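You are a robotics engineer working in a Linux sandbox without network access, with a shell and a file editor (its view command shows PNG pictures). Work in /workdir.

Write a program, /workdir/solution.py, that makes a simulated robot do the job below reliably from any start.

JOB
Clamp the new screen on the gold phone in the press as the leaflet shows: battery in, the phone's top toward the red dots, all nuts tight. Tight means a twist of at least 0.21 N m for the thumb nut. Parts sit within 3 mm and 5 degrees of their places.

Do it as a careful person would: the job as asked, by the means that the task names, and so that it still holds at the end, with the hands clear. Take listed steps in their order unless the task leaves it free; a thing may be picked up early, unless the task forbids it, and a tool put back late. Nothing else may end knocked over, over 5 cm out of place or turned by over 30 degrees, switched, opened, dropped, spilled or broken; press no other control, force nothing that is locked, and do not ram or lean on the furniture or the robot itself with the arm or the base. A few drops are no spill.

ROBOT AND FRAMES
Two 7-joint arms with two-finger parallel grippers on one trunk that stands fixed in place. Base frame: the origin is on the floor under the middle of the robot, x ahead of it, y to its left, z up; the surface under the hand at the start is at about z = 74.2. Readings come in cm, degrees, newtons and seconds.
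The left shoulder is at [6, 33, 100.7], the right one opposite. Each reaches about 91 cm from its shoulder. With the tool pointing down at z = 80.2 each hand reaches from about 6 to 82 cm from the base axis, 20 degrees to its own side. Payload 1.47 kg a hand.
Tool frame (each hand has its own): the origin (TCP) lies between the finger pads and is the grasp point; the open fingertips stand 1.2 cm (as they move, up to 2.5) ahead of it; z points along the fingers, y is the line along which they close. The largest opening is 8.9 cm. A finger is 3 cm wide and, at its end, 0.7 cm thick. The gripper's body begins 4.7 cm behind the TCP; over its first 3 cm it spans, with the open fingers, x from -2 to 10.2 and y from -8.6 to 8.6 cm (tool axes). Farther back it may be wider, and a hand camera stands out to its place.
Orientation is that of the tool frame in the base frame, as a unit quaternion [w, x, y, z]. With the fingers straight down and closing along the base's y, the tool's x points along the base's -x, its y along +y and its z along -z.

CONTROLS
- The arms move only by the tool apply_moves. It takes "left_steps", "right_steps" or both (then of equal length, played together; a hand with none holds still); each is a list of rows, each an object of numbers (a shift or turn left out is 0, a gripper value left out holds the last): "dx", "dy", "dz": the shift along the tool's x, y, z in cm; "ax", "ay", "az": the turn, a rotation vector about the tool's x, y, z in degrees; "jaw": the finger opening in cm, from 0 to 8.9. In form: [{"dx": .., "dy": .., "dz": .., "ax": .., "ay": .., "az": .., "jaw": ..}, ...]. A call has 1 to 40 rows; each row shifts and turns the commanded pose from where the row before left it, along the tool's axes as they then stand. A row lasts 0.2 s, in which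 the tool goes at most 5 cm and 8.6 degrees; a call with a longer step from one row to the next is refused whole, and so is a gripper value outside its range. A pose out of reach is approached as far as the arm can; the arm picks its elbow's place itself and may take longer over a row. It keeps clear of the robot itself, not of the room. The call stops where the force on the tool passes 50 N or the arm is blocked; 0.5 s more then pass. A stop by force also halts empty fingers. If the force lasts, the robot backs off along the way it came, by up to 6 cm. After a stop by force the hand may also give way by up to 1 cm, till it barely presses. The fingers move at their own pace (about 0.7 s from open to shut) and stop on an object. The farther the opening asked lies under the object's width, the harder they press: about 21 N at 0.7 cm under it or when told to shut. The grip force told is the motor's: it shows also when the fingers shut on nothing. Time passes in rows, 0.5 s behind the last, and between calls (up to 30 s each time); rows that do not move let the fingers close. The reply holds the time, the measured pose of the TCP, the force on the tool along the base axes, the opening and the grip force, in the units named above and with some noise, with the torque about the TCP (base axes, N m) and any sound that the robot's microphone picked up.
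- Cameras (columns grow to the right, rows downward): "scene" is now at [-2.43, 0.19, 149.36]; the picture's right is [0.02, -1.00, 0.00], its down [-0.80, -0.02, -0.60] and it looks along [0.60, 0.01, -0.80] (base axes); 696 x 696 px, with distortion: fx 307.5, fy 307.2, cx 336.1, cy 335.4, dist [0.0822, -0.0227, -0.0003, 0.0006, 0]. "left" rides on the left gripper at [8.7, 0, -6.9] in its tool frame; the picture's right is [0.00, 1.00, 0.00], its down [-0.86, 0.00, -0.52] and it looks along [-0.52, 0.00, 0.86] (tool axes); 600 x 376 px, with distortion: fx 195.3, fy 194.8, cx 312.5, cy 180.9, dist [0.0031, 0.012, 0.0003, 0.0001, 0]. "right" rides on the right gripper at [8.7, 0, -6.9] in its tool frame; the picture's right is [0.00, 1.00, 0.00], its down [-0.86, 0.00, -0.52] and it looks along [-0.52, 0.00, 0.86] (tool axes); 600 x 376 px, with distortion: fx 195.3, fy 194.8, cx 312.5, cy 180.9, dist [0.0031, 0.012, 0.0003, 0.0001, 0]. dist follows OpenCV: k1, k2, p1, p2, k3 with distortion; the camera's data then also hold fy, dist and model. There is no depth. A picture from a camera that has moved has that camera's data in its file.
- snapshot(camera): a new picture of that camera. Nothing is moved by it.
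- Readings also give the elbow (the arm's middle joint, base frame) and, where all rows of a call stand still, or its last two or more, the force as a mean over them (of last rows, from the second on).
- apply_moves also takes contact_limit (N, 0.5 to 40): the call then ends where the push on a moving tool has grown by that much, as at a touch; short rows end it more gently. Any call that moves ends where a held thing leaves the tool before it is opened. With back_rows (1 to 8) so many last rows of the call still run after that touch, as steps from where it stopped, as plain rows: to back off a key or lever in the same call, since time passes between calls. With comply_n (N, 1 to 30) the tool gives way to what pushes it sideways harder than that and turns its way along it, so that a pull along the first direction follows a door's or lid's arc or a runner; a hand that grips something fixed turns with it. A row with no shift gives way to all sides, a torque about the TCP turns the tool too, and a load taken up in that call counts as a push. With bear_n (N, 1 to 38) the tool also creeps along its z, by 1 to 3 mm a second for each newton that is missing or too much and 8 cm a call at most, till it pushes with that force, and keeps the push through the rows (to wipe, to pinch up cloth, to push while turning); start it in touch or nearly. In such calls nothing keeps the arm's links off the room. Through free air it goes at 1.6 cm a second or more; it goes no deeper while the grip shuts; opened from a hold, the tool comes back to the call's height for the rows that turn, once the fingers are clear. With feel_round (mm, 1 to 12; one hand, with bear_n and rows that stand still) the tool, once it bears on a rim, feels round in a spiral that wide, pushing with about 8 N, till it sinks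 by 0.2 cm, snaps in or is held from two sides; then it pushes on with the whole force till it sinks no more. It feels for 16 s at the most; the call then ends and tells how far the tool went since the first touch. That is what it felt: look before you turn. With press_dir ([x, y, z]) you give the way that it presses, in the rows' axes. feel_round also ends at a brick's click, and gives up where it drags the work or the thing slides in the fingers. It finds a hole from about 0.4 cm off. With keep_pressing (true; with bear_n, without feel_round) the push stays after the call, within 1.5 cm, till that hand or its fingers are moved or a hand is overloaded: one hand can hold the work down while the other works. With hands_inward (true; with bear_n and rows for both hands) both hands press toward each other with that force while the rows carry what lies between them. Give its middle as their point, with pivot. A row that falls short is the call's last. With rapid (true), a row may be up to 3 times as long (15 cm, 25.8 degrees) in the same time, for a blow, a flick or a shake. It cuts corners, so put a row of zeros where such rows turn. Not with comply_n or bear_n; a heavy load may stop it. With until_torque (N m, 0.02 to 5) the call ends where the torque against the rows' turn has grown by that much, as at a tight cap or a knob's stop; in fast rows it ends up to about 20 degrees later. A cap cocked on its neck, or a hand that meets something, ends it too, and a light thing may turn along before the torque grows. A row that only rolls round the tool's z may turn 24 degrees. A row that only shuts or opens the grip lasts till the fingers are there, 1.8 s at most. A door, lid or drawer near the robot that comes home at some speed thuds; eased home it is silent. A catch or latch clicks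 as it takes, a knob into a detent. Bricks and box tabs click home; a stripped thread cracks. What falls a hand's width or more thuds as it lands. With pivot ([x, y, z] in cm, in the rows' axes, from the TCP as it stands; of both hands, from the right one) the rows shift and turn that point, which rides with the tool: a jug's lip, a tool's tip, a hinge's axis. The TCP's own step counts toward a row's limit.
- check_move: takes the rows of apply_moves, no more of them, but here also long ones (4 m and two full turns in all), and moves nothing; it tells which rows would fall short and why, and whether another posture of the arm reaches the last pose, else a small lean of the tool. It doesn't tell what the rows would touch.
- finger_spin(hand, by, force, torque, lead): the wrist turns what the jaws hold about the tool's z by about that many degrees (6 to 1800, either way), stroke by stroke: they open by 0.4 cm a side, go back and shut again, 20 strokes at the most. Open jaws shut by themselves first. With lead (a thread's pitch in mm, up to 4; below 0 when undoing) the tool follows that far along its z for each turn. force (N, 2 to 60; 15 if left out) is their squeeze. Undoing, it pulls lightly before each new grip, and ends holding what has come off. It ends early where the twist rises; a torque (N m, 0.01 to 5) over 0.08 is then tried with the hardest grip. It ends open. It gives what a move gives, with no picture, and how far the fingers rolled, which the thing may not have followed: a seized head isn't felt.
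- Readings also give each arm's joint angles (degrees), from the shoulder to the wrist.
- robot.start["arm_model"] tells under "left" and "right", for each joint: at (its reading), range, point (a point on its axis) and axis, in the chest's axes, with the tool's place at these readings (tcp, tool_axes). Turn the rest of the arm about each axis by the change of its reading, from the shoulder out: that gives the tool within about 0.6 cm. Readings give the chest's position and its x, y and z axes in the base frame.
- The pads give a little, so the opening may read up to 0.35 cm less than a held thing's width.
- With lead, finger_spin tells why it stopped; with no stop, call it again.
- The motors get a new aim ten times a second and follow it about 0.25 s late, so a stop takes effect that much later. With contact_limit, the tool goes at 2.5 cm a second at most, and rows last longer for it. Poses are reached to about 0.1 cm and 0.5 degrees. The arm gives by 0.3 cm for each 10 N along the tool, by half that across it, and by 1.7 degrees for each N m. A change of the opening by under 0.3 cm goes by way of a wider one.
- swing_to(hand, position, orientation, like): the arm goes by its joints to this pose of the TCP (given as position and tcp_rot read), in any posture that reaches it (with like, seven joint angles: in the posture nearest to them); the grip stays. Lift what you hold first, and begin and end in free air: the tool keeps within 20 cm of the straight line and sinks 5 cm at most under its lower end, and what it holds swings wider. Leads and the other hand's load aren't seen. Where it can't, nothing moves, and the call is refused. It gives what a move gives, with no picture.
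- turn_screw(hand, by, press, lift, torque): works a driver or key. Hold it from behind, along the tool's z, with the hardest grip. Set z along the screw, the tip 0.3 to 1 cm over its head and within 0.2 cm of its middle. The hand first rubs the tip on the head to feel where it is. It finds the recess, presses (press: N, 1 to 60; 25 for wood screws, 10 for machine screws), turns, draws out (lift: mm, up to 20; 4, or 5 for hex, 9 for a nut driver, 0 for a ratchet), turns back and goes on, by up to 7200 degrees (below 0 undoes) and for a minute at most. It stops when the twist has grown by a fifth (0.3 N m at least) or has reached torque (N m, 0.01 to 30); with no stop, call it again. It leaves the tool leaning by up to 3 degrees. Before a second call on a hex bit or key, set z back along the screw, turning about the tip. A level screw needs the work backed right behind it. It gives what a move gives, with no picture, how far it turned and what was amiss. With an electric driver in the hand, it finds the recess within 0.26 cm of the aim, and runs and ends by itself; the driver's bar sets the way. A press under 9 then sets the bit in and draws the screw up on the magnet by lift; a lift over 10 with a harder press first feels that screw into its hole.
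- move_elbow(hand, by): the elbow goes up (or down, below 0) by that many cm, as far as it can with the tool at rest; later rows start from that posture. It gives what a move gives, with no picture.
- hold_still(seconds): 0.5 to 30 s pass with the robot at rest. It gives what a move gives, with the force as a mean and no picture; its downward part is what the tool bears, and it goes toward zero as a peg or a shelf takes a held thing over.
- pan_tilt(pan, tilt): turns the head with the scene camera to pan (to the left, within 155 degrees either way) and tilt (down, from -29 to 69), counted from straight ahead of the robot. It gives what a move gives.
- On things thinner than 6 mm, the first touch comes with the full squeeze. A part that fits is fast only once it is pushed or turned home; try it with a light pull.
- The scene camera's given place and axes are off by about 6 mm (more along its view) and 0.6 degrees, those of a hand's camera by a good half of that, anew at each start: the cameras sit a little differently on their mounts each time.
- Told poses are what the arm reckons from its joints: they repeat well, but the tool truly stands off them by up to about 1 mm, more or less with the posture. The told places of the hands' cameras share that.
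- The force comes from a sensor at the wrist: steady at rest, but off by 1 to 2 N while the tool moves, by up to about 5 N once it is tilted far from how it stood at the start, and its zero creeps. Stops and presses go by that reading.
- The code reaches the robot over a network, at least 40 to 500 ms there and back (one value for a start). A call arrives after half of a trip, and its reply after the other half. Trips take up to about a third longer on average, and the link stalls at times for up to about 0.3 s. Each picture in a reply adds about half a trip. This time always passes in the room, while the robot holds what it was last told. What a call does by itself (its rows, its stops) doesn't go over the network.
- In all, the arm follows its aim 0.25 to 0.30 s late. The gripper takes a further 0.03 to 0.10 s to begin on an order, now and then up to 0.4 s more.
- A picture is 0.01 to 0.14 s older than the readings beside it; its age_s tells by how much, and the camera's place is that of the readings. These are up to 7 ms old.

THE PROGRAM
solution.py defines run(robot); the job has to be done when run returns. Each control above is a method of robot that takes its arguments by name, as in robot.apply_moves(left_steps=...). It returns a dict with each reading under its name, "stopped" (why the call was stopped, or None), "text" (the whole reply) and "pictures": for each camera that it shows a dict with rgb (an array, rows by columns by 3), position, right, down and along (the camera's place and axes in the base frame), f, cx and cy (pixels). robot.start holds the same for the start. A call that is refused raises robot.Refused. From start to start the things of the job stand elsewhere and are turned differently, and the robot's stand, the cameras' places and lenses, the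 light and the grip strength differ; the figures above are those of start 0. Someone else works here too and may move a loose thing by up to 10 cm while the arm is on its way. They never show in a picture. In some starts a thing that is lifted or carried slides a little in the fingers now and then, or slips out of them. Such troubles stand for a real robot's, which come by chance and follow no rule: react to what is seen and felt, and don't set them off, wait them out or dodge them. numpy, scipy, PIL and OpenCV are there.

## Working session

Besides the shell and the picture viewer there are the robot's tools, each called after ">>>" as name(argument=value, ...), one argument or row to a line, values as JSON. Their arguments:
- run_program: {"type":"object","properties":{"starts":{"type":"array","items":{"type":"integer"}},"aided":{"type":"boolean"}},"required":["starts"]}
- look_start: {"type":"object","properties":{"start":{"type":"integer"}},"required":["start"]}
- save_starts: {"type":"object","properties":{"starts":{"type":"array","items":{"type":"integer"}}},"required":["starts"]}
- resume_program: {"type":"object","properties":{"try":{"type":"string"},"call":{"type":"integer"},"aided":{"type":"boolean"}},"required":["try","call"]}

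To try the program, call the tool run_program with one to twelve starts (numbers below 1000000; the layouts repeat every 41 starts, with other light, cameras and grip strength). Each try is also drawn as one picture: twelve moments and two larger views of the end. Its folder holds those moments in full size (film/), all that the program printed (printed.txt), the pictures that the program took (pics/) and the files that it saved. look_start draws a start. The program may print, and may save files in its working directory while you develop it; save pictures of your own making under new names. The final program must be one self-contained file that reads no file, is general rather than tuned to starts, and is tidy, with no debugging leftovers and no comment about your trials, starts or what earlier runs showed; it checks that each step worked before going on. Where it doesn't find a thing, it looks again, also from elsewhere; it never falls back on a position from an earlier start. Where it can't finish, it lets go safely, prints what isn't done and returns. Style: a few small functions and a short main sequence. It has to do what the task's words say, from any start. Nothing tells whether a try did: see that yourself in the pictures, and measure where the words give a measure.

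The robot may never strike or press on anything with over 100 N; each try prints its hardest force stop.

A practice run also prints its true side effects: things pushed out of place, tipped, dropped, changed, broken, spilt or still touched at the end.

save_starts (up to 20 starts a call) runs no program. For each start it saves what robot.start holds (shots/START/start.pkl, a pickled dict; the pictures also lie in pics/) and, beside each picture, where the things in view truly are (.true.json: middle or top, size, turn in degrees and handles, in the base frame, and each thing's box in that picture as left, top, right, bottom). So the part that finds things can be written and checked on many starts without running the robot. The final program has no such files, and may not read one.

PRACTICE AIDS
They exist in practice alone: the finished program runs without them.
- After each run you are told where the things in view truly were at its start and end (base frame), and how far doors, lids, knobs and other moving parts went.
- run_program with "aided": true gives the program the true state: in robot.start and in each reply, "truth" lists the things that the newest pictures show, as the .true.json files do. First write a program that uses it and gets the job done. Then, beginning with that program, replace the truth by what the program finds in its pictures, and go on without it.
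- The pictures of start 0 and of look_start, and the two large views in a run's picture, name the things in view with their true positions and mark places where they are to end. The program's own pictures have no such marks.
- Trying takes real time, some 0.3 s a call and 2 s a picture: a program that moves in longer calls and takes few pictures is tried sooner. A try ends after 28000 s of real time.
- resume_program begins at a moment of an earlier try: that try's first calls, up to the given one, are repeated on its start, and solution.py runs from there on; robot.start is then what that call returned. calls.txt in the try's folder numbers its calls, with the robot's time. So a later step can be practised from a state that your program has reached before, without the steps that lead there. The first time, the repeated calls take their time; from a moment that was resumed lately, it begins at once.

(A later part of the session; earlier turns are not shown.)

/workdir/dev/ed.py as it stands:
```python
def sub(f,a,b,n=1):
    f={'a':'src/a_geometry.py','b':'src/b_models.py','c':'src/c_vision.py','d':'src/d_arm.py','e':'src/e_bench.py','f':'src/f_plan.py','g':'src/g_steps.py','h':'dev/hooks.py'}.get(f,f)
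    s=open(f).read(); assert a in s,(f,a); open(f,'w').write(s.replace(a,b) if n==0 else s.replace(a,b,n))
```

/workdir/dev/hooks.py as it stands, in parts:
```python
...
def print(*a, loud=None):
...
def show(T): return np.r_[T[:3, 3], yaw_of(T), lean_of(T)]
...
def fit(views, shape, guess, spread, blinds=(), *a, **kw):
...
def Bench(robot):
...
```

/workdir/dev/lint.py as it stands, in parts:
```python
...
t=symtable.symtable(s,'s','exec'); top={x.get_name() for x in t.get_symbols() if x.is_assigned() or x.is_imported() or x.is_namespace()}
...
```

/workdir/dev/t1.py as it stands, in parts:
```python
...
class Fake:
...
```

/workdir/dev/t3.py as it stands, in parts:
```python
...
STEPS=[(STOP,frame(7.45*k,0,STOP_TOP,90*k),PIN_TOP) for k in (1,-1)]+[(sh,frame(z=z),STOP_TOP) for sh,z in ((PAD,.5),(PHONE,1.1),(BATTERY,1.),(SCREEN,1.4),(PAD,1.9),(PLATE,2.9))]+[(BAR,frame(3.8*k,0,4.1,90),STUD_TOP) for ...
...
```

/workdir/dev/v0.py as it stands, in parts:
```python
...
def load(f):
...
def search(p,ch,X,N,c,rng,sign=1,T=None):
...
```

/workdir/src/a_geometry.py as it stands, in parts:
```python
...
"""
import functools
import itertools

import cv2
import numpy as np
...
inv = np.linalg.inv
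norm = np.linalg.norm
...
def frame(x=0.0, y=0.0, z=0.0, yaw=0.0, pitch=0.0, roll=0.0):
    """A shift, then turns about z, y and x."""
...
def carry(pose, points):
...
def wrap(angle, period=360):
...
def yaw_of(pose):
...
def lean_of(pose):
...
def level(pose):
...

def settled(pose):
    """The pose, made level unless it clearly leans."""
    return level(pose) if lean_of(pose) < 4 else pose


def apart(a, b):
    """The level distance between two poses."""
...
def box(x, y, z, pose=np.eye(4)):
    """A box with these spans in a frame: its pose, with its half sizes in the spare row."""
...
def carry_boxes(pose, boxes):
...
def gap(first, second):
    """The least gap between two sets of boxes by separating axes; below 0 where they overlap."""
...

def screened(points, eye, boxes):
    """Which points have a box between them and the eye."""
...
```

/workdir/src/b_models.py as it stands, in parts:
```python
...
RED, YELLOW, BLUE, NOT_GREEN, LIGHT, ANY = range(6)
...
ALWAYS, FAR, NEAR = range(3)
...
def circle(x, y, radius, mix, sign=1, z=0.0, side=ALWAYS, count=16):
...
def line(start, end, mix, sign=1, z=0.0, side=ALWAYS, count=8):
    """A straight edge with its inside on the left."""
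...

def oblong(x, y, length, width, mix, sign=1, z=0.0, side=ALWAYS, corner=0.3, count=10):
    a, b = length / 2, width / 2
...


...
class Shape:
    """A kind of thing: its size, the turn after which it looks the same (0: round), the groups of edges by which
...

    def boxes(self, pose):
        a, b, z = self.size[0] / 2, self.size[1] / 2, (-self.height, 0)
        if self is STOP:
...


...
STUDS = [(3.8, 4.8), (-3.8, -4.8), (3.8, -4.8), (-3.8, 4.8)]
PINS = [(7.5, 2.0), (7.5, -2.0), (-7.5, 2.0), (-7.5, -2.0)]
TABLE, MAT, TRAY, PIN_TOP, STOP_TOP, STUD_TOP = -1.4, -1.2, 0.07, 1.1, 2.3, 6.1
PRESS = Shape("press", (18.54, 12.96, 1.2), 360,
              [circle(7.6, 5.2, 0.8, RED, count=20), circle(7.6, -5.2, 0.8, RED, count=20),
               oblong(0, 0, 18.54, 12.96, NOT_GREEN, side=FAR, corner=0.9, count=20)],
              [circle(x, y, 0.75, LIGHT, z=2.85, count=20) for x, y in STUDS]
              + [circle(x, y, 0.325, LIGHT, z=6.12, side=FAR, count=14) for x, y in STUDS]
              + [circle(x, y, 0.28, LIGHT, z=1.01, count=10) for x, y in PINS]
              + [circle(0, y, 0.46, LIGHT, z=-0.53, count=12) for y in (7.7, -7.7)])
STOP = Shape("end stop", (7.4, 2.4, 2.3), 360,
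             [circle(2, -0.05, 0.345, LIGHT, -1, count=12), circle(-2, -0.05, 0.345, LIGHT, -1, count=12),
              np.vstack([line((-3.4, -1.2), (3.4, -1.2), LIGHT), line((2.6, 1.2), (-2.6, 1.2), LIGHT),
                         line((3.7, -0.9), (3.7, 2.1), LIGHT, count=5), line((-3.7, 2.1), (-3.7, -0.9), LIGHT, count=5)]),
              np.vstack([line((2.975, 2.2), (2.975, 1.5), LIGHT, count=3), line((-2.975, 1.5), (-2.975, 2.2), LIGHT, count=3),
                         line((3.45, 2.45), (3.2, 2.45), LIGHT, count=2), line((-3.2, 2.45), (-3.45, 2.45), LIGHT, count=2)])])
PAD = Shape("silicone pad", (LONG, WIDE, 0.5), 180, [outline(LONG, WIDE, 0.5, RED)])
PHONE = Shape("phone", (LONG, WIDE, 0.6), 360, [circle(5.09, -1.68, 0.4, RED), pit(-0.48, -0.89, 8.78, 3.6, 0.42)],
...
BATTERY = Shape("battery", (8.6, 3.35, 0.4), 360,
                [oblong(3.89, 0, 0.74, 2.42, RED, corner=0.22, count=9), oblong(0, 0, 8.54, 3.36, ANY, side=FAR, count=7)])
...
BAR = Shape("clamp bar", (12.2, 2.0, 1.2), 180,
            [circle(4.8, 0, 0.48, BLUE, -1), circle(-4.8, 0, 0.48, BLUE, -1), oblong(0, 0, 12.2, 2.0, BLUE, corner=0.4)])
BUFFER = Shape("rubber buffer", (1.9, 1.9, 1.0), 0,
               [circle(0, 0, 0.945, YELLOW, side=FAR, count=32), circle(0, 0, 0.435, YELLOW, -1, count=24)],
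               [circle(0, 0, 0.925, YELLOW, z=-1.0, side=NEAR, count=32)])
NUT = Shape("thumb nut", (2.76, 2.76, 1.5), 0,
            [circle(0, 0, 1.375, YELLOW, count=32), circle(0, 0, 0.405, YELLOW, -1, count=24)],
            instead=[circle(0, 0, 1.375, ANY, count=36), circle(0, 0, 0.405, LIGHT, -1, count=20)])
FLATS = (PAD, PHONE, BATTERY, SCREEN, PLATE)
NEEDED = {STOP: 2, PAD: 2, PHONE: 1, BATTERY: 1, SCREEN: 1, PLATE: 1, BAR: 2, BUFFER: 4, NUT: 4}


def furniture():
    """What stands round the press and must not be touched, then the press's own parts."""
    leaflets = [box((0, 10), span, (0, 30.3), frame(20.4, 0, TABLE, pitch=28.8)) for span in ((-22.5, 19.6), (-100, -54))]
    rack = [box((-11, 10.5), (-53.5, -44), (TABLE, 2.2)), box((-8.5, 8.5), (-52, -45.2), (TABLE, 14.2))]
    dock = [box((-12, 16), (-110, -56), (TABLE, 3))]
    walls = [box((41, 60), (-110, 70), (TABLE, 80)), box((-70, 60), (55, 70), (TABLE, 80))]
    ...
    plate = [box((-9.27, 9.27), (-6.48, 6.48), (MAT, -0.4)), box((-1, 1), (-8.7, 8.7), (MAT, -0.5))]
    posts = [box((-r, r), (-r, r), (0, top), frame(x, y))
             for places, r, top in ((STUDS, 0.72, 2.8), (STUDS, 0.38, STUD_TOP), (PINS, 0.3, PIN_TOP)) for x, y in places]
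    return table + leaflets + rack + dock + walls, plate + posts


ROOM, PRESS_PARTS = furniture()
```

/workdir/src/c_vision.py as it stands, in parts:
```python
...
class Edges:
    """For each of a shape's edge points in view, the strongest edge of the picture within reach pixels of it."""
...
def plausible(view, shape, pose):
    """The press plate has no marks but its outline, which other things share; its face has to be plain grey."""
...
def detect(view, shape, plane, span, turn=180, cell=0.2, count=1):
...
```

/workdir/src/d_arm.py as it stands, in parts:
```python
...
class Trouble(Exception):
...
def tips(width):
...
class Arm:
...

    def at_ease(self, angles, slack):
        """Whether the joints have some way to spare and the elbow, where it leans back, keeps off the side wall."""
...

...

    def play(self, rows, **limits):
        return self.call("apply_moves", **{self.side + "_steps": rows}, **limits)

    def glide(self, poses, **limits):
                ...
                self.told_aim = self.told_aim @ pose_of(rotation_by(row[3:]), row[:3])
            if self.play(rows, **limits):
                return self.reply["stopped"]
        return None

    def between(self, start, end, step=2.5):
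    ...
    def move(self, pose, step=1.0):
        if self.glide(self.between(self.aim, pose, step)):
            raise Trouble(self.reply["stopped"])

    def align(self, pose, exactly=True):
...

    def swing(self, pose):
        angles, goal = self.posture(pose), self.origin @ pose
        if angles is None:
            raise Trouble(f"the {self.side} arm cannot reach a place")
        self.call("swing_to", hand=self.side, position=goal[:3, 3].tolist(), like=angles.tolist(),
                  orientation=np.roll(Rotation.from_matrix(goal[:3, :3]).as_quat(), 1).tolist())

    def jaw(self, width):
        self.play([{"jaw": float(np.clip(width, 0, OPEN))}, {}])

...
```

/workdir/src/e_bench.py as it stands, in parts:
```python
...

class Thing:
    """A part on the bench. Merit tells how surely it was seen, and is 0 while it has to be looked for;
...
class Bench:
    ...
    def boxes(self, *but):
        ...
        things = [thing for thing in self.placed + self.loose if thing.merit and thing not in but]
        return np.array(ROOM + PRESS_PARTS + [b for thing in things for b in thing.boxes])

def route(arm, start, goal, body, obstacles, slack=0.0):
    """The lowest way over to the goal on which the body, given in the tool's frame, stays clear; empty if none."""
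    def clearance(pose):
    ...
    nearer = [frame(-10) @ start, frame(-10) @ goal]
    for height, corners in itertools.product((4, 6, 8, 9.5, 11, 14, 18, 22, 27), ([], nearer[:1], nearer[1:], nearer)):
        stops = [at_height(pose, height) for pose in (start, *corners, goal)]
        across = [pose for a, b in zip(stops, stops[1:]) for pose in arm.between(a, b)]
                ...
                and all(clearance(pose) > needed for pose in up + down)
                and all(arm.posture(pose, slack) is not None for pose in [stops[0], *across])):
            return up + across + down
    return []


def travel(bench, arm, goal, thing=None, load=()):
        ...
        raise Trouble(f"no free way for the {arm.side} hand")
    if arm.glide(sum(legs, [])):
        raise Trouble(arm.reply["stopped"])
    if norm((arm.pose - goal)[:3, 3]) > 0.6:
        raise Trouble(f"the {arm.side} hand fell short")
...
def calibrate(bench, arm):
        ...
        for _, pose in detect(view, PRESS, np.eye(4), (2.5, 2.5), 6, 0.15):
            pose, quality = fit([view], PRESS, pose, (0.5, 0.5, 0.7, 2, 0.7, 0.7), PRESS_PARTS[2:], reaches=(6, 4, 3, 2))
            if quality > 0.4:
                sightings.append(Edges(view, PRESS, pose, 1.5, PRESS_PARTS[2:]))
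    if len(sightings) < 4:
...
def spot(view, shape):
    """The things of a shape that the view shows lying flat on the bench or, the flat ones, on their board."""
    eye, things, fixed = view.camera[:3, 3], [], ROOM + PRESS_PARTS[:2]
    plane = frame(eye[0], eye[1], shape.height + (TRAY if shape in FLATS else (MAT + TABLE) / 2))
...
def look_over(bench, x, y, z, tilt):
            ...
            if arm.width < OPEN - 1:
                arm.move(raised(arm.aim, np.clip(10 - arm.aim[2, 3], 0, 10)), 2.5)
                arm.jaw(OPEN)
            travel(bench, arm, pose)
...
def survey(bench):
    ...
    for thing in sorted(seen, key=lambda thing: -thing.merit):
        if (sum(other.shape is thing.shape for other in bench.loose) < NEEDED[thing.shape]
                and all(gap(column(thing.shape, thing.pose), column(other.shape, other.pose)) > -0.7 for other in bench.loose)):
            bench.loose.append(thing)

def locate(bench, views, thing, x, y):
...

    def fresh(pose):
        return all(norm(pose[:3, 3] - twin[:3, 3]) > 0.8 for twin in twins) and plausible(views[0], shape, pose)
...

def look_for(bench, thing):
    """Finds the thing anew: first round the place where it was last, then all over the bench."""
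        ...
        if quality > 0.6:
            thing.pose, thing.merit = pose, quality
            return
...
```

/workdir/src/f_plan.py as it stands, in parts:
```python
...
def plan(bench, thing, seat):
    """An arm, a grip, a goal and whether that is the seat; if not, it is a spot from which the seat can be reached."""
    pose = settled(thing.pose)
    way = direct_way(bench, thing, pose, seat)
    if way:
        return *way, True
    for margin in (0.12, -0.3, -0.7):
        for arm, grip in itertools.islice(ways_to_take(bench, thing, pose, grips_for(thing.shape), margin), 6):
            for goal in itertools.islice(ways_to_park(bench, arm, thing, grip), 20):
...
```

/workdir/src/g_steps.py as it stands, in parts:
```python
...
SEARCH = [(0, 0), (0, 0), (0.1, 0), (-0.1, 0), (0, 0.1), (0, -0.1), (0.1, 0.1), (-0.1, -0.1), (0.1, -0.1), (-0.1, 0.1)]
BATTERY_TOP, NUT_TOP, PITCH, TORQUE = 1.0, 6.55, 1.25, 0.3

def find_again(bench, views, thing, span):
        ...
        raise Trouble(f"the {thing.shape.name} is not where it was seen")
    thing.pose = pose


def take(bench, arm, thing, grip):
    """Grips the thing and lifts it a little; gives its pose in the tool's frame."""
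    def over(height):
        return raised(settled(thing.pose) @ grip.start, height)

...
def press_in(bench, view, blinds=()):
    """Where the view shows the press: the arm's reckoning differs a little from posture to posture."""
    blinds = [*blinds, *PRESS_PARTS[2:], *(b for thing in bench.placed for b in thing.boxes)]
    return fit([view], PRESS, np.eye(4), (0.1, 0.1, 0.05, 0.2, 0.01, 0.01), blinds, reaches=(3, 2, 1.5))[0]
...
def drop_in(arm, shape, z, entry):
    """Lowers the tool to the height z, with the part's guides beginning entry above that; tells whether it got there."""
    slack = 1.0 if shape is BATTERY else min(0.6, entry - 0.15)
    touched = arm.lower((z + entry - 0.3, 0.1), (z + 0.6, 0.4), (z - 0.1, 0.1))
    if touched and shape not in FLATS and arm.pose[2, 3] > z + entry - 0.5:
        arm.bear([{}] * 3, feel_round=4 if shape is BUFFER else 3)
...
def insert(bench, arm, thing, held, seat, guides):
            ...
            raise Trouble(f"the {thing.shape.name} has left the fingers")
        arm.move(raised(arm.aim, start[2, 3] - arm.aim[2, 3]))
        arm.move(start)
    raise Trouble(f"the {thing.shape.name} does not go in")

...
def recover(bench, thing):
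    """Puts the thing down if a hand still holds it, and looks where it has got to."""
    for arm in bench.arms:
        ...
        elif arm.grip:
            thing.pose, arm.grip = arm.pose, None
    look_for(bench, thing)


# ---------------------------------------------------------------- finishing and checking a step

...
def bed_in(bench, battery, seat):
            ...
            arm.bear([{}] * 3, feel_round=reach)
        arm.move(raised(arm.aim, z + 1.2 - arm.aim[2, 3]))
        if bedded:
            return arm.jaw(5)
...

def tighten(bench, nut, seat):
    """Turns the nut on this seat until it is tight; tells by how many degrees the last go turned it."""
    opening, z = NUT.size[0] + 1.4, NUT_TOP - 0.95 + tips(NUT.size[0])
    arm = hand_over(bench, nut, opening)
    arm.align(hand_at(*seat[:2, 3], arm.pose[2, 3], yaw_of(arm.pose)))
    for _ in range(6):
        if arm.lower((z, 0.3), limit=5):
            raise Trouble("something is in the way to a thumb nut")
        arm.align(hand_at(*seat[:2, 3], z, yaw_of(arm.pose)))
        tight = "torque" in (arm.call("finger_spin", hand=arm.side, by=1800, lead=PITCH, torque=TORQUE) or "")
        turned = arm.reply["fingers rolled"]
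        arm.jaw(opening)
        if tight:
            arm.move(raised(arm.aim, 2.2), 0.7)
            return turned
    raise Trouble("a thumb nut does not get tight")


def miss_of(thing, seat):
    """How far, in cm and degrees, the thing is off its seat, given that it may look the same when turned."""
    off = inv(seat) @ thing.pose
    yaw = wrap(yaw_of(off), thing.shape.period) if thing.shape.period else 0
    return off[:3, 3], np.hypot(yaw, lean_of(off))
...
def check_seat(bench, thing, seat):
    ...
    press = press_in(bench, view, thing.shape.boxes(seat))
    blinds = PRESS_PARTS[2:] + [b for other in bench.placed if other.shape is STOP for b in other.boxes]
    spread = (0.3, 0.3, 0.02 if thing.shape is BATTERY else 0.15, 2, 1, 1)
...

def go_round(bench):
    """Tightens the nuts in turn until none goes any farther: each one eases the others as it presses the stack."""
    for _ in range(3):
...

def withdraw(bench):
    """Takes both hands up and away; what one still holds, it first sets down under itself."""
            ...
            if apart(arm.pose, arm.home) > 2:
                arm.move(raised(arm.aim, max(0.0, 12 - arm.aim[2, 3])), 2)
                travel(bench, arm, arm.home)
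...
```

```bash
cd /workdir && cp -r src dev/src_020 && python - <<'E'
exec(open('dev/ed.py').read())
# geometry
sub('a','''def settled(pose):
    """The pose, made level unless it clearly leans."""
    return level(pose) if lean_of(pose) < 4 else pose


''','')
sub('a','''def screened(points, eye, boxes):''','''def distance(points, solid):
    """How far the nearest of the points lies from a box."""
    return norm(np.maximum(abs((points - solid[:3, 3]) @ solid[:3, :3]) - solid[3, :3], 0), axis=1).min()


def screened(points, eye, boxes):''')
# models
sub('b','''    def boxes(self, pose):
        a, b, z''','''    def settled(self, pose):
        """The pose, made level unless it clearly leans; the lean of a small ring is seen less well."""
        return level(pose) if lean_of(pose) < (4 if self.period else 12) else pose

    def boxes(self, pose):
        a, b, z''')
sub('b','''STOP = Shape("end stop", (7.4, 2.4, 2.3), 360,
             [circle(2, -0.05, 0.345, LIGHT, -1, count=12), circle(-2, -0.05, 0.345, LIGHT, -1, count=12),
              np.vstack([line((-3.4, -1.2), (3.4, -1.2), LIGHT), line((2.6, 1.2), (-2.6, 1.2), LIGHT),
                         line((3.7, -0.9), (3.7, 2.1), LIGHT, count=5), line((-3.7, 2.1), (-3.7, -0.9), LIGHT, count=5)]),
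              np.vstack([line((2.975, 2.2), (2.975, 1.5), LIGHT, count=3), line((-2.975, 1.5), (-2.975, 2.2), LIGHT, count=3),
                         line((3.45, 2.45), (3.2, 2.45), LIGHT, count=2), line((-3.2, 2.45), (-3.45, 2.45), LIGHT, count=2)])])
''','''STOP = Shape("end stop", (7.4, 2.4, 2.3), 360,
             [circle(2, -0.05, 0.345, LIGHT, -1, count=12), circle(-2, -0.05, 0.345, LIGHT, -1, count=12),
              np.vstack([mirrored((3.7, -0.9), (3.7, 2.1), 5),
                         line((-3.4, -1.2), (3.4, -1.2), LIGHT), line((2.6, 1.2), (-2.6, 1.2), LIGHT)]),
              np.vstack([mirrored((2.975, 2.2), (2.975, 1.5), 3), mirrored((3.45, 2.45), (3.2, 2.45), 2)])])
''')
sub('b','''def oblong(''','''def mirrored(start, end, count):
    """A straight edge of a light thing, and its mirror image at the thing's other end."""
    return np.vstack([line(start, end, LIGHT, count=count),
                      line((-end[0], end[1]), (-start[0], start[1]), LIGHT, count=count)])


def oblong(''')
sub('b','''    leaflets = [box((0, 10), span, (0, 30.3), frame(20.4, 0, TABLE, pitch=28.8)) for span in ((-22.5, 19.6), (-100, -54))]
    rack = [box((-11, 10.5), (-53.5, -44), (TABLE, 2.2)), box((-8.5, 8.5), (-52, -45.2), (TABLE, 14.2))]
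''','''    stand = frame(20.4, 0, TABLE, pitch=28.8)
    leaflets = [box((0, 10), span, (0, 30.3), stand) for span in ((-22.5, 19.6), (-100, -54))]
    rack = [box((-11, 10.5), (-53.5, -44), (TABLE, 2.2)), RACKED_PHONES]
''')
sub('b','''def furniture():''','''def furniture():''')
sub('b','''BAR: 2, BUFFER: 4, NUT: 4}
''','''BAR: 2, BUFFER: 4, NUT: 4}
RACKED_PHONES = box((-9.3, 9.3), (-52.8, -44.4), (TABLE, 14.2))
''')
sub('b','''    posts = [box((-r, r), (-r, r), (0, top), frame(x, y))
             for places, r, top in ((STUDS, 0.72, 2.8), (STUDS, 0.38, STUD_TOP), (PINS, 0.3, PIN_TOP)) for x, y in places]
''','''    posts = [box((-r, r), (-r, r), (0, top), frame(*place)) for places, r, top
             in ((STUDS, 0.72, 2.8), (STUDS, 0.38, STUD_TOP), (PINS, 0.3, PIN_TOP)) for place in places]
''')
# arm
old=open('src/d_arm.py').read()
a=old.index('    def at_ease('); b=old.index('    def play(')
new='''    def solve(self, goal, angles):
        """The joint angles near these, the upper arm's roll kept, that bring the tool to a pose in the base frame."""
        angles, free = np.array(angles, float), [0, 1, 3, 4, 5, 6]
        for _ in range(25):
            tool, points, axes = self.forward(angles)
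            error = np.r_[goal[:3, 3] - tool[:3, 3], 30 * cv2.Rodrigues(goal[:3, :3] @ tool[:3, :3].T)[0].ravel()]
            if abs(error).max() < 0.05:
                return angles
            slopes = np.c_[np.cross(axes, tool[:3, 3] - points), 30 * axes].T[:, free]
            change = np.linalg.solve(slopes.T @ slopes + np.eye(6), slopes.T @ error)
            angles[free] += np.degrees(change) / max(1, abs(change).max() / 0.5)
        return None

    def at_ease(self, angles, slack, room):
        """Whether the joints have some way to spare, elbow and wrist are well bent, the elbow keeps off the side wall,
        and the middle line of the forearm has this much room to the phones in their rack."""
        spare = np.minimum(angles - self.limits[:, 0], self.limits[:, 1] - angles)
        leaning = -24 * np.sin(np.radians(angles[1] + 2 * slack))
        forearm = carry(inv(self.origin), np.linspace(*self.forward(angles)[1][3:5], 6))
        return ((spare > np.array([10, 10, 10, 2, 10, 10, 20]) * (1 - slack / 2)).all()
                and angles[3] > 38 - 10 * slack and angles[5] > 20 - 8 * slack
                and leaning < max(2, 40.5 - self.shoulder[1]) and distance(forearm, RACKED_PHONES) > room)

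    def posture(self, pose, slack=0.0, room=8.0):
        """The joint angles that reach the pose with the elbow up, away from the other hand's home; else None.
        A slack of up to 1 lets the arm go nearer to its limits."""
        if apart(pose, HOMES[-self.sign]) < 20 - 3 * slack:
            return None
        bearing = self.bearing(pose)
        guess = -self.sign * bearing, 30, 0, 95, 0, 55, self.sign * wrap(yaw_of(pose) - bearing)
        angles = self.solve(self.origin @ pose, guess)
        return angles if angles is not None and self.at_ease(angles, slack, room) else None

    def call(self, control, **arguments):
        """Runs one of the robot's controls and tells why it was stopped, if it was."""
        try:
            self.read(getattr(self.robot, control)(**arguments))
        except self.robot.Refused as refusal:
            raise Trouble(f"{control} was refused: {refusal}") from refusal
        stop = self.reply["stopped"] or "out of reach" in self.reply["text"] and "a pose was out of reach"
        if stop or control != "apply_moves" or "bear_n" in arguments:
            self.told_aim = self.told
        return stop or ""

'''
open('src/d_arm.py','w').write(old[:a]+new+old[b:])
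sub('d','''            if self.play(rows, **limits):
                return self.reply["stopped"]
        return None
''','''            if stop := self.play(rows, **limits):
                return stop
        return ""

    def follow(self, poses):
        if stop := self.glide(poses):
            raise Trouble(stop)
''')
sub('d','''        if self.glide(self.between(self.aim, pose, step)):
            raise Trouble(self.reply["stopped"])
''','''        self.follow(self.between(self.aim, pose, step))

    def rise_to(self, height):
        if self.aim[2, 3] < height:
            self.move(raised(self.aim, height - self.aim[2, 3]), 2)
''')
sub('d','''    def swing(self, pose):
        angles, goal = self.posture(pose), self.origin @ pose
        if angles is None:
            raise Trouble(f"the {self.side} arm cannot reach a place")
        self.call("swing_to", hand=self.side, position=goal[:3, 3].tolist(), like=angles.tolist(),
                  orientation=np.roll(Rotation.from_matrix(goal[:3, :3]).as_quat(), 1).tolist())
''','''    def swing(self, pose, angles=None):
        """Goes by the joints, in free air, to the pose in this posture or the one with the elbow up."""
        angles, goal = self.posture(pose) if angles is None else angles, self.origin @ pose
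        if angles is None:
            raise Trouble(f"the {self.side} arm cannot reach a place")
        self.call("swing_to", hand=self.side, position=goal[:3, 3].tolist(), like=angles.tolist(),
                  orientation=np.roll(Rotation.from_matrix(goal[:3, :3]).as_quat(), 1).tolist())

    def straighten(self):
        """Brings the elbow, which drifts as the hand moves, back up; in small steps, so that the tool stays put."""
        pose, roll = self.aim, self.joints[2]
        for angle in np.linspace(roll, 0, int(abs(roll) / 14 + 0.5) + 1)[1:]:
            angles = self.solve(self.origin @ pose, [*self.joints[:2], angle, *self.joints[3:]])
            if angles is not None and abs(angles - self.joints).max() < 60:
                with contextlib.suppress(Trouble):
                    self.swing(pose, angles)
''')
sub('a','import functools','import contextlib\nimport functools')
# bench
sub('e','''    """The lowest way over to the goal on which the body, given in the tool's frame, stays clear; empty if none."""''',
'''    """The lowest way to the goal on which the body, given in the tool's frame, stays clear:
    the poses up and across, and those down; None if there is no such way."""''')
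sub('e','''    for height, corners in itertools.product((4, 6, 8, 9.5, 11, 14, 18, 22, 27), ([], nearer[:1], nearer[1:], nearer)):
''','''    for height, corners in itertools.product(HEIGHTS, ([], nearer[:1], nearer[1:], nearer)):
''')
sub('e','''class Thing:''','''HEIGHTS = (4, 6, 8, 9.5, 11, 14, 18, 22, 27)


class Thing:''')
sub('e','''arm.posture(pose, slack) is not None for pose in [stops[0], *across])):
            return up + across + down
    return []
''','''arm.posture(pose, slack, 10.5) is not None for pose in [stops[0], *across])):
            return up + across, down
    return None
''')
sub('e','''    if arm.glide(sum(legs, [])):
        raise Trouble(arm.reply["stopped"])
''','''    for over, down in legs:
        arm.follow(over)
        arm.straighten()
        if norm((down[-1] - arm.aim)[:3, 3]) > 0.2:
            arm.follow(down)
''')
sub('e','''            pose, quality = fit([view], PRESS, pose, (0.5, 0.5, 0.7, 2, 0.7, 0.7), PRESS_PARTS[2:], reaches=(6, 4, 3, 2))
''','''            pose, quality = fit([view], PRESS, pose, (0.5, 0.5, 0.7, 2, 0.7, 0.7), POSTS, reaches=(6, 4, 3, 2))
''')
sub('e','Edges(view, PRESS, pose, 1.5, PRESS_PARTS[2:])','Edges(view, PRESS, pose, 1.5, POSTS)')
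sub('e','ROOM + PRESS_PARTS + [b','ROOM + PRESS_PLATE + POSTS + [b')
sub('e','ROOM + PRESS_PARTS[:2]','ROOM + PRESS_PLATE')
sub('g','*PRESS_PARTS[2:]','*POSTS'); sub('g','PRESS_PARTS[2:] +','POSTS +')
sub('b','ROOM, PRESS_PARTS = furniture()','ROOM, PRESS_PLATE, POSTS = furniture()')
sub('b','dock + walls, plate + posts','dock + walls, plate, posts')
sub('b','then the press\'s own parts.','the press\'s plate, and the studs and pins on that.')
sub('e','''                arm.move(raised(arm.aim, np.clip(10 - arm.aim[2, 3], 0, 10)), 2.5)
''','''                arm.rise_to(10)
''')
sub('e','''        if (sum(other.shape is thing.shape for other in bench.loose) < NEEDED[thing.shape]
                and all(gap(column(thing.shape, thing.pose), column(other.shape, other.pose)) > -0.7 for other in bench.loose)):
''','''        overlaps = (gap(column(thing.shape, thing.pose), column(other.shape, other.pose)) < -0.7 for other in bench.loose)
        if sum(other.shape is thing.shape for other in bench.loose) < NEEDED[thing.shape] and not any(overlaps):
''')
old=open('src/e_bench.py').read()
a=old.index('    def fresh(pose):'); b=old.index('def look_for(')
new='''    def ranked(results):
        fresh = [(pose, quality) for pose, quality in results if plausible(views[0], shape, pose)
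                 and all(norm(pose[:3, 3] - twin[:3, 3]) > 0.8 for twin in twins)]
        return sorted(fresh, key=lambda result: 0.02 * lean_of(result[0]) / shape.size[0] - result[1])

    found = ranked(fit(views, shape, pose, (0.5, 0.5, 0.8, 4, 8, 8), blinds, reaches=(6, 4, 3, 2))
                   for view, height in itertools.product(views, (-1.2, 0.3, 1.8, 3.3, 4.8, 6.3))
                   for _, pose in detect(view, shape, frame(x, y, height + shape.height), (14, 14), count=len(twins) + 3))
    leans = [frame(pitch=pitch, roll=roll) for pitch in (0, -12, 12) for roll in (0, -15, 15)]
    found = ranked(fit(views, shape, guess, (0.5, 0.5, 0.5, 4, 6, 6), blinds)
                   for pose, _ in found[:4] for guess in [level(pose), *(pose @ lean for lean in leans)])
    return found[0] if found else (thing.pose, 0.0)


'''
open('src/e_bench.py','w').write(old[:a]+new+old[b:])
sub('e','thing.pose, thing.merit = pose, quality','thing.pose, thing.merit = thing.shape.settled(pose), quality')
# plan
sub('f','''    pose = settled(thing.pose)
    way = direct_way(bench, thing, pose, seat)
''','''    way = direct_way(bench, thing, thing.pose, seat)
''')
sub('f','ways_to_take(bench, thing, pose, grips_for(thing.shape), margin), 6)','ways_to_take(bench, thing, thing.pose, grips, margin), 6)')
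sub('f','''    for margin in (0.12, -0.3, -0.7):
''','''    grips = grips_for(thing.shape)
    for margin in (0.12, -0.3, -0.7):
''')
# steps
sub('g','''    thing.pose = pose


def take''','''    thing.pose = thing.shape.settled(pose)


def take''')
sub('g','raised(settled(thing.pose) @ grip.start, height)','raised(thing.pose @ grip.start, height)')
sub('g','PITCH, TORQUE = 1.0, 6.55, 1.25, 0.3','PITCH = 1.0, 6.55, 1.25')
sub('g','''    slack = 1.0 if shape is BATTERY else min(0.6, entry - 0.15)
''','''    slack = 1.0 if shape is BATTERY else np.clip(entry - 0.5, 0.25, 1.0)
''')
sub('g','arm.pose[2, 3] > z + entry - 0.5:','arm.pose[2, 3] > z + slack:')
sub('g','''        arm.move(raised(arm.aim, start[2, 3] - arm.aim[2, 3]))
        arm.move(start)
''','''        sunk = z + entry - arm.pose[2, 3]
        if thing.shape in (STOP, BAR, BUFFER) and abs(sunk) < 0.9:
            held = inv(arm.pose) @ raised(arm.pose @ held, sunk)
        arm.rise_to(start[2, 3])
        arm.move(start)
''')
sub('g','''            thing.pose, arm.grip = arm.pose, None
''','''            thing.pose, arm.grip = arm.pose, None
        if arm.joints[5] < 0:
            arm.glide(arm.between(arm.aim, raised(arm.aim, 15)))
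            arm.swing(arm.home)
''')
sub('g','''    """Puts the thing down if a hand still holds it, and looks where it has got to."""''','''    """Puts the thing down if a hand still holds it, unfolds a wrist that is bent backward, and looks for the thing."""''')
old=open('src/g_steps.py').read()
a=old.index('def tighten('); b=old.index('def miss_of(')
new='''def tighten(bench, nut, seat):
    """Turns the nut on this seat until it is tight, and then a little more, as far as the fingers' hold allows."""
    def spin(by, torque):
        if arm.lower((z, 0.3), limit=5):
            raise Trouble("something is in the way to a thumb nut")
        arm.align(hand_at(*seat[:2, 3], z, yaw_of(arm.pose)))
        stop = arm.call("finger_spin", hand=arm.side, by=by, lead=PITCH, torque=torque)
        arm.jaw(opening)
        hard = re.search(r"too hard.* ([\\d.]+) N m", stop)
        return "torque" in stop or bool(hard) and float(hard[1]) >= TIGHT

    opening, z = NUT.size[0] + 1.4, NUT_TOP - 0.95 + tips(NUT.size[0])
    arm = hand_over(bench, nut, opening)
    arm.align(hand_at(*seat[:2, 3], arm.pose[2, 3], yaw_of(arm.pose)))
    if not any(spin(1800, TIGHT) for _ in range(6)):
        raise Trouble("a thumb nut does not get tight")
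    if not spin(720, VERY_TIGHT):
        spin(720, VERY_TIGHT)
    arm.rise_to(z + 2.2)


'''
old=old[:a]+new+old[b:]
a=old.index('def go_round('); b=old.index('def withdraw(')
open('src/g_steps.py','w').write(old[:a]+old[b:])
sub('g','PITCH = 1.0, 6.55, 1.25\n','PITCH = 1.0, 6.55, 1.25\nTIGHT, VERY_TIGHT = 0.22, 0.3\n')
sub('a','import itertools\n','import itertools\nimport re\n')
sub('g','        go_round(bench)\n','')
sub('g','arm.move(raised(arm.aim, max(0.0, 12 - arm.aim[2, 3])), 2)','arm.rise_to(12)')
sub('g','        arm.move(raised(arm.aim, z + 1.2 - arm.aim[2, 3]))\n','        arm.rise_to(z + 1.2)\n')
E
python dev/lint.py; grep -n "PRESS_PARTS\|settled" dev/*.py | cut -c1-120
```

```text
unused local x in oblong
unused local y in oblong
unused local mix in oblong
unused local sign in oblong
unused local z in oblong
unused local side in oblong
unused local count in oblong
unused local x in pit
unused local y in pit
unused local length in pit
unused local width in pit
unused local stand in furniture
unused local shape in fit
unused local blinds in fit
unused local pose in misses
unused local tip in hand_boxes
unused local y in hand_boxes
unused local but in boxes
unused local at_height in route
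unused local body in travel
unused local obstacles in travel
unused local slack in travel
unused local view in survey
unused {'depth'}
long 211 123                 [oblong(3.89, 0, 0.74, 2.42, RED, corner=0.2
long 820 124     places = sorted(itertools.product((-22, 0, 20), (-32, -1
long 885 123         missed = sum(apart(tool, miss) < 1.3 and abs(wrap(ya
1260 lines
```

```bash
cd /workdir && tail -8 runs/020_start0/log.txt | cut -c1-220; tail -8 runs/020_start2/log.txt | cut -c1-220; sed -n 211p solution.py >/dev/null; python dev/build.py >/dev/null; awk 'length>122 && NR<1262 {print NR": "$0}' solution.py
```

```text
    #652 t3337 r finger_spingo_round/<genexpr>/tighten [   3.77   -4.9     7.97 -143.4     0.47] w4.16 g0.1 F[-0.5, 0.3, 0.0] T[-0.04, -0.1, 0.0]
       {'t': 3337.2, 'fingers rolled': 900.0, 'strokes': 6}
    #653 t3338 r <genexpr>/tighten/jaw [   3.77   -4.9     7.97 -143.4     0.47] w4.16 g0.0 F[-0.2, 0.3, 0.1] T[-0.04, -0.05, 0.0]
  !! tighten: a thumb nut does not get tight
The job is not done: a thumb nut does not get tight
    #654 t3340 r withdraw/move [   3.78   -4.92   11.93 -143.4     0.57] w4.16 g0.1 F[-0.7, 0.4, -0.6] T[-0.06, -0.12, -0.01]
The right hand is not back: no free way for the right hand
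end call 654 real 3975
    #709 t3115 r finger_spingo_round/<genexpr>/tighten [ -3.78  -4.79   8.01 -41.89   0.26] w4.16 g0.1 F[-0.7, -0.3, -0.3] T[0.07, -0.08, -0.03]
       {'t': 3114.6, 'fingers rolled': 418.0, 'strokes': 7}
    #710 t3116 r <genexpr>/tighten/jaw [ -3.78  -4.79   8.01 -41.89   0.26] w4.16 g0.0 F[-0.4, -0.1, -0.5] T[0.06, -0.03, -0.03]
  !! tighten: a thumb nut does not get tight
The job is not done: a thumb nut does not get tight
    #711 t3117 r withdraw/move [ -3.83  -4.82  11.98 -41.89   0.26] w4.16 g0.1 F[-0.8, -0.2, -0.8] T[0.06, -0.06, -0.03]
    #712 t3121 r withdraw/travel [-21.97 -40.02  27.03   0.06   0.23] w4.16 g0.1 F[0.1, -0.2, -0.6] T[0.06, 0.04, -0.03]
end call 712 real 3806
211:                 [oblong(3.89, 0, 0.74, 2.42, RED, corner=0.22, count=9), oblong(0, 0, 8.54, 3.36, ANY, side=FAR, count=7)])
820:     places = sorted(itertools.product((-22, 0, 20), (-32, -11, 10, 30)), key=lambda place: apart(frame(*place), thing.pose))
885:         missed = sum(apart(tool, miss) < 1.3 and abs(wrap(yaw_of(tool) - yaw_of(miss), 180)) < 25 for miss in thing.misses)
```

```bash
cd /workdir && python - <<'E'
import pickle,glob,numpy as np
J=[];J3=[]
for f in sorted(glob.glob('runs/020*/log.pkl')):
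    L=pickle.load(open(f,'rb'))
    for i,c in enumerate(L['calls']):
        if 'finger_spin' in c[1]: J.append((c[6][0],round(L['calls'][i-1][4][6]),round(c[4][6])))
for s in 'lr': print(s,[(a,b) for k,a,b in J if k==s][:70]); print(np.histogram([b for k,a,b in J if k==s],np.arange(-180,181,30))[0])
E
```

```text
l [(-63, -166), (-166, -166), (-167, -167), (-167, 7), (11, -23), (15, -170), (-170, -39), (12, -162), (-163, -107), (-107, -160), (-161, -83), (-67, -170), (-170, -171), (-171, -74), (-74, 37), (15, -134), (24, 66), (67, -21), (16, -47), (21, -20), (17, 59), (59, -163), (-163, -1), (20, -21), (-90, -166), (-166, -164), (-165, -68), (-68, -62), (-63, -10), (-10, 43), (4, 5), (5, -169), (-169, -70), (-70, -170), (-171, 3), (9, -113), (-113, -147), (-147, -67), (7, 66), (8, -146), (7, 41), (41, -26), (-26, 3), (9, -121), (-121, -68), (-83, -157), (-158, -158), (-158, -97), (-75, -161), (-162, -162), (-162, -89), (-80, -173), (-173, -173), (-173, -99), (5, -18), (13, -4), (8, -15), (5, -14), (14, -3), (8, -101), (5, -14), (14, -4), (8, -16), (-78, -164), (-164, -155), (-155, -41), (-41, -70), (-70, -20), (13, -72), (-72, -72)]
[37  5  9 17  8 26 14  5  2  0  0  0]
r [(122, 152), (152, 161), (161, 31), (103, 160), (161, 161), (161, 105), (105, 159), (159, 158), (158, -36), (22, -34), (-34, 160), (160, 54), (116, 162), (162, 162), (163, 131), (11, 143), (17, 166), (166, -62), (-62, -81), (31, 72), (25, -59), (-59, 112), (112, 51), (51, -56), (-56, 164), (165, 164), (122, 149), (150, 157), (157, -83), (107, 175), (176, 175), (176, 175), (176, 175), (176, -42), (97, 164), (164, 165), (165, 118), (118, 36), (14, 175), (175, 30), (12, -15), (20, 144), (14, -41), (23, 116), (116, 176), (176, -21), (-12, 22), (134, 145), (145, 170), (170, -26), (110, 156), (156, 157), (157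, 157), (157, 35), (34, 67), (67, 38), (20, 158), (158, 94), (94, 103), (117, 166), (167, 158), (158, 55), (54, 156), (156, 154), (154, -89), (34, 38), (21, 104), (105, 159), (159, 16), (28, 143)]
[ 0  0  1  7  8  4 14 29 19 11 13 72]
```

```bash
cd /workdir && python - <<'E'
exec(open('dev/ed.py').read())
sub('d','''    def jaw(self, width):''','''    def unwind(self):
        """Rolls the hand back to the middle of the wrist's range."""
        roll = self.sign * self.joints[6]
        self.follow([self.aim @ frame(yaw=angle) for angle in np.linspace(0, roll, int(abs(roll) / 8) + 2)[1:]])

    def jaw(self, width):''')
sub('g','''        arm.jaw(opening)
        hard =''','''        arm.jaw(opening)
        arm.unwind()
        hard =''')
sub('b','''                [oblong(3.89, 0, 0.74, 2.42, RED, corner=0.22, count=9), oblong(0, 0, 8.54, 3.36, ANY, side=FAR, count=7)])''',
'''                [oblong(3.89, 0, 0.74, 2.42, RED, corner=0.22, count=9),
                 oblong(0, 0, 8.54, 3.36, ANY, side=FAR, count=7)])''')
sub('e','''    places = sorted(itertools.product((-22, 0, 20), (-32, -11, 10, 30)), key=lambda place: apart(frame(*place), thing.pose))
    for x, y in [thing.pose[:2, 3], *places]:
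''','''    last, places = thing.pose[:2, 3], itertools.product((-22, 0, 20), (-32, -11, 10, 30))
    for x, y in [last, *sorted(places, key=lambda place: norm(place - last))]:
''')
sub('f','''        missed = sum(apart(tool, miss) < 1.3 and abs(wrap(yaw_of(tool) - yaw_of(miss), 180)) < 25 for miss in thing.misses)
''','''        missed = sum(abs(wrap(yaw_of(tool) - yaw_of(miss), 180)) < 25 for miss in thing.misses if apart(tool, miss) < 1.3)
''')
E
python dev/lint.py | grep -v "unused local"; cat > dev/t7.py <<'E'
"""offline plan of the whole job from a run's surveyed stock"""
exec(open('dev/t3.py').read().split("if __name__")[0])
def stock(run):
    d=glob.glob(f'runs/{run}')[0]; s=int(d.split('start')[1]); L=pickle.load(open(d+'/log.pkl','rb')); r=Fake(0); r.start.update(L['start']); b=Bench(r); st=L['states'][0][1]
    for a,(o,m,g) in zip(b.arms,st['arms']): a.origin=o
    by={sh.name:sh for sh in NEEDED}
    b.loose=[Thing(by[x[0]],level(x[1]),x[2]) for x in st['loose']]
    return b
def whole(b,name):
    out=[]; t0=time.time()
    for shape,seat,g in STEPS:
        c=[t for t in b.loose if t.shape is shape]
        if not c: continue
        th=min(c,key=lambda t:apart(t.pose,seat)); s=shape.name.split()[-1][:3]+':'
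        try:
            for k in range(3):
                arm,grip,goal,direct=plan(b,th,seat); s+=f"{arm.side[0]}{grip.tilt}"+('' if grip.opening-grip.width>1.2 else 'n')+('' if grip.centred or grip.tilt else 'o')+('' if direct else '>')
                A=level(th.pose)@grip.start; s+='' if np.allclose(grip.start,grip.pose) else 's'
                s+='*'*(gap(carry_boxes(A,hand_boxes(grip.opening)),b.boxes(th))<.12)
                rt(arm,arm.home,raised(A,HOVER),hand_boxes(grip.opening),b.boxes())
                held=inv(grip.pose)
                rt(arm,raised(A,2),raised(goal@grip.pose,g-seat[2,3]+shape.height+.5 if direct else 1.5),hand_boxes(grip.width)+shape.boxes(held),b.boxes(th))
                th.pose=goal
                if direct: break
        except Trouble as e: s+=' !!'+str(e)+str(show(th.pose))
        b.loose.remove(th); th.pose=seat; b.placed.append(th); out.append(s)
    print(name,b.left.origin[:2,3],round(time.time()-t0),' '.join(out),flush=True)
def rt(arm,a,g,body,ob):
    if not any(all(route(arm,p,q,body,ob,sl) for p,q in zip(st,st[1:])) for sl in (.5,1.2) for st in ([a,g],[a,arm.home,g])): raise Trouble('no free way')
if __name__=='__main__':
    for r in sys.argv[1:]: whole(stock(r),r)
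E
(timeout 560 python dev/t7.py 020_start9 020_start5 020_start0 020_start1 020_start2 020_start4 > /tmp/a.txt 2>&1 &) ; timeout 560 python dev/t7.py 020_start19 020_start8 020_start6 020_start7 020_start12 020_start15 > /tmp/b.txt 2>&1; sleep 5; cat /tmp/a.txt /tmp/b.txt
```

```text
unused {'depth'}
1267 lines
Traceback (most recent call last):
  File "/workdir/dev/t7.py", line 31, in <module>
    for r in sys.argv[1:]: whole(stock(r),r)
                           ~~~~~^^^^^^^^^^^^
  File "/workdir/dev/t7.py", line 19, in whole
    s+='*'*(gap(carry_boxes(A,hand_boxes(grip.opening)),b.boxes(th))<.12)
       ~~~^^~~~~~~~~~~~~~~~~~~~~~~~~~~~~~~~~~~~~~~~~~~~~~~~~~~~~~~~~~~~~~
TypeError: can't multiply sequence by non-int of type 'numpy.bool'
Traceback (most recent call last):
  File "/workdir/dev/t7.py", line 31, in <module>
    for r in sys.argv[1:]: whole(stock(r),r)
                           ~~~~~^^^^^^^^^^^^
  File "/workdir/dev/t7.py", line 19, in whole
    s+='*'*(gap(carry_boxes(A,hand_boxes(grip.opening)),b.boxes(th))<.12)
       ~~~^^~~~~~~~~~~~~~~~~~~~~~~~~~~~~~~~~~~~~~~~~~~~~~~~~~~~~~~~~~~~~~
TypeError: can't multiply sequence by non-int of type 'numpy.bool'
```

```bash
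cd /workdir && sed -i "s/s+='\*'\*(gap/s+='*'*int(gap/" dev/t7.py; export OMP_NUM_THREADS=1; (timeout 560 python dev/t7.py 020_start9 020_start5 020_start0 020_start1 020_start2 020_start4 > /tmp/a.txt 2>&1 &) ; timeout 560 python dev/t7.py 020_start19 020_start8 020_start6 020_start7 020_start12 020_start15 > /tmp/b.txt 2>&1; sleep 15; cat /tmp/a.txt /tmp/b.txt
```

```text
020_start9 [58.08  4.48] 3 sto:r0 sto:r40>r0 pad:l0 pho:l0 bat:l0 scr:l0 pad:l0 pla:l0 bar:r0 bar:r0 buf:r0 buf:l0 buf:r0o buf:r0 nut:r0 nut:r0 nut:r0 nut:r0
020_start5 [62.93 -0.51] 13 sto:l8 sto:r0 pad:l0 pho:l0 bat:l0 scr:l0 pad:l0 pla:l0 bar:r0 bar:r0 buf:l0 buf:r16 buf:r24>r0 buf:r0 nut:r8>l0 nut:r0 nut:r0 nut:r48n>*r0
020_start0 [58.05  4.57] 5 sto:r0 sto:r0 pad:l0 pho:l0 bat:l0 scr:l0 pad:l0 pla:l0 bar:r0 bar:r0 buf:r0o buf:l0 buf:r0 buf:r0 nut:l8>r0 nut:l0 nut:r0 nut:r16>r0
020_start1 [57.9 -0.5] 6 sto:r0 sto:r0 pad:l0 pho:l0 bat:l0 scr:l0 pad:l0 pla:l0 bar:r0 bar:r0 buf:l0 buf:r0 buf:r0 buf:r-20>r0 nut:l8>r0 nut:r0 nut:r8>r0 nut:l0
020_start2 [62.97 -0.4 ] 12 sto:r8 sto:r0 pad:l0 pho:l0 bat:l0 scr:l0 pad:l0 pla:l0 bar:r8s bar:r0 buf:r0o buf:r0 buf:r0 buf:r0 nut:r0>l0 nut:r0 nut:r0 nut:r24>r0
020_start4 [58.    4.64] 4 sto:r0 sto:r0 pad:l0 pho:l0 bat:l0 scr:l0 pad:l0 pla:l0 bar:r0 bar:l0 buf:l8 buf:r0 buf:r0 buf:r0 nut:r0 nut:r8>r0 nut:r0 nut:r0
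020_start19 [57.96  4.45] 5 sto:r0 sto:r0 pad:l0 pho:l0 bat:l0 scr:l0 pad:l0 pla:l0 bar:r0 bar:r0 buf:r0 buf:r0 buf:r48>r0 buf:r0 nut:l8>r0 nut:r0 nut:r0 nut:r0
020_start8 [62.95  4.6 ] 9 sto:l0 sto:r0 pad:l0 pho:l0 bat:l0 scr:l0 pad:l0 pla:l0 bar:r0 bar:r8 buf:l0 buf:r0 buf:r0 buf:r0 nut:r0>l0 nut:r0 nut:r0 nut:r16>r0
020_start6 [57.94 14.61] 11 sto:r0>l0 sto:r0 pad:l0 pho:l0 bat:l0 scr:l0 pad:l0 pla:l0 bar:l0 bar:r0 buf:l0 buf:r0 buf:r0 buf:r0o nut:l0 nut:r0 nut:r0 nut:r0>l0
020_start7 [57.82 -0.58] 3 sto:r0 sto:r0 pad:l0 pho:l0 bat:l0 scr:l0 pad:l0 pla:l0 bar:r0 bar:r0 buf:r0 buf:l0 buf:r0 buf:r0 nut:l0 nut:r0 nut:r0 nut:r0
020_start12 [57.95  9.51] 5 sto:l0 sto:r0 pad:l0 pho:l0 bat:l0 scr:l0 pad:l0 pla:l0 bar:r0 bar:r8 buf:l0 buf:l0 buf:r0 buf:r32>r0 nut:l0 nut:r0 nut:r0 nut:r0
020_start15 [63.    9.66] 19 sto:l0 sto:r24>r0 pad:l0 pho:l0 bat:l0 scr:l0 pad:l0 pla:l0 bar:r0>l0 bar:r0 buf:l8 buf:r0 buf:l0 buf:r0o nut:l8>l0 nut:r0 nut:r16>l0 nut:r0>l0
```

```bash
cd /workdir && python dev/build.py until 2
```

```text
1386 lines
```

>>> run_program(
  starts=[9],
)

```text
start 9: the program ran to its end; ended at 240 s after 140 calls; force stops 0; side effects: none; picture: runs/025_start9/film.png
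truly, at the start (base frame, cm): end stop middle [86.5, -25.6, 75.1], turned -131.0 degrees; end stop middle [61.6, -18.7, 75.3], turned -129.0 degrees; silicone pad middle [47.9, 20.5, 75.7], turned -77.0 degrees; silicone pad middle [63.5, 24.0, 75.7], turned -77.0 degrees; open phone middle [46.0, 29.2, 75.7], turned -77.0 degrees; flat battery pack middle [44.0, 38.0, 75.6], turned -77.0 degrees; new screen middle [61.6, 32.8, 75.6], turned -77.0 degrees; press plate middle [59.6, 41.5, 76.0], turned -77.0 degrees; clamp bar middle [69.5, -3.5, 74.8], turned 76.0 degrees; clamp bar middle [70.4, -18.6, 74.8], turned 113.0 degrees; rubber buffer middle [37.4, 6.4, 74.5], turned -131.0 degrees; rubber buffer middle [69.1, -31.9, 74.7], turned 39.0 degrees; rubber buffer middle [41.5, -0.7, 74.5], turned 143.0 degrees; rubber buffer middle [77.5, -23.3, 74.7], turned -9.0 degrees; thumb nut middle [63.2, -29.0, 74.9], turned 116.0 degrees; thumb nut middle [62.8, -6.1, 74.9], turned 47.0 degrees
truly, at the end (base frame, cm): end stop middle [51.2, 4.5, 76.5], turned 90.0 degrees; end stop middle [64.9, 4.5, 76.5], turned -90.0 degrees; silicone pad middle [47.9, 20.5, 75.7], turned -77.0 degrees; silicone pad middle [63.5, 24.0, 75.7], turned -77.0 degrees; open phone middle [46.0, 29.2, 75.7], turned -77.0 degrees; flat battery pack middle [44.0, 38.0, 75.6], turned -77.0 degrees; new screen middle [61.6, 32.8, 75.6], turned -77.0 degrees; press plate middle [59.6, 41.5, 76.0], turned -77.0 degrees; clamp bar middle [69.5, -3.5, 74.8], turned 76.0 degrees; clamp bar middle [70.4, -18.6, 74.8], turned 113.0 degrees; rubber buffer middle [37.4, 6.4, 74.5], turned -131.0 degrees; rubber buffer middle [69.1, -31.9, 74.7], turned 39.0 degrees; rubber buffer middle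 [41.5, -0.7, 74.5], turned 143.0 degrees; rubber buffer middle [77.5, -23.3, 74.7], turned -9.0 degrees; thumb nut middle [63.2, -29.0, 74.9], turned 116.0 degrees; thumb nut middle [62.8, -6.1, 74.9], turned 47.0 degrees
The job is not done: until
end call 140 real 250
```

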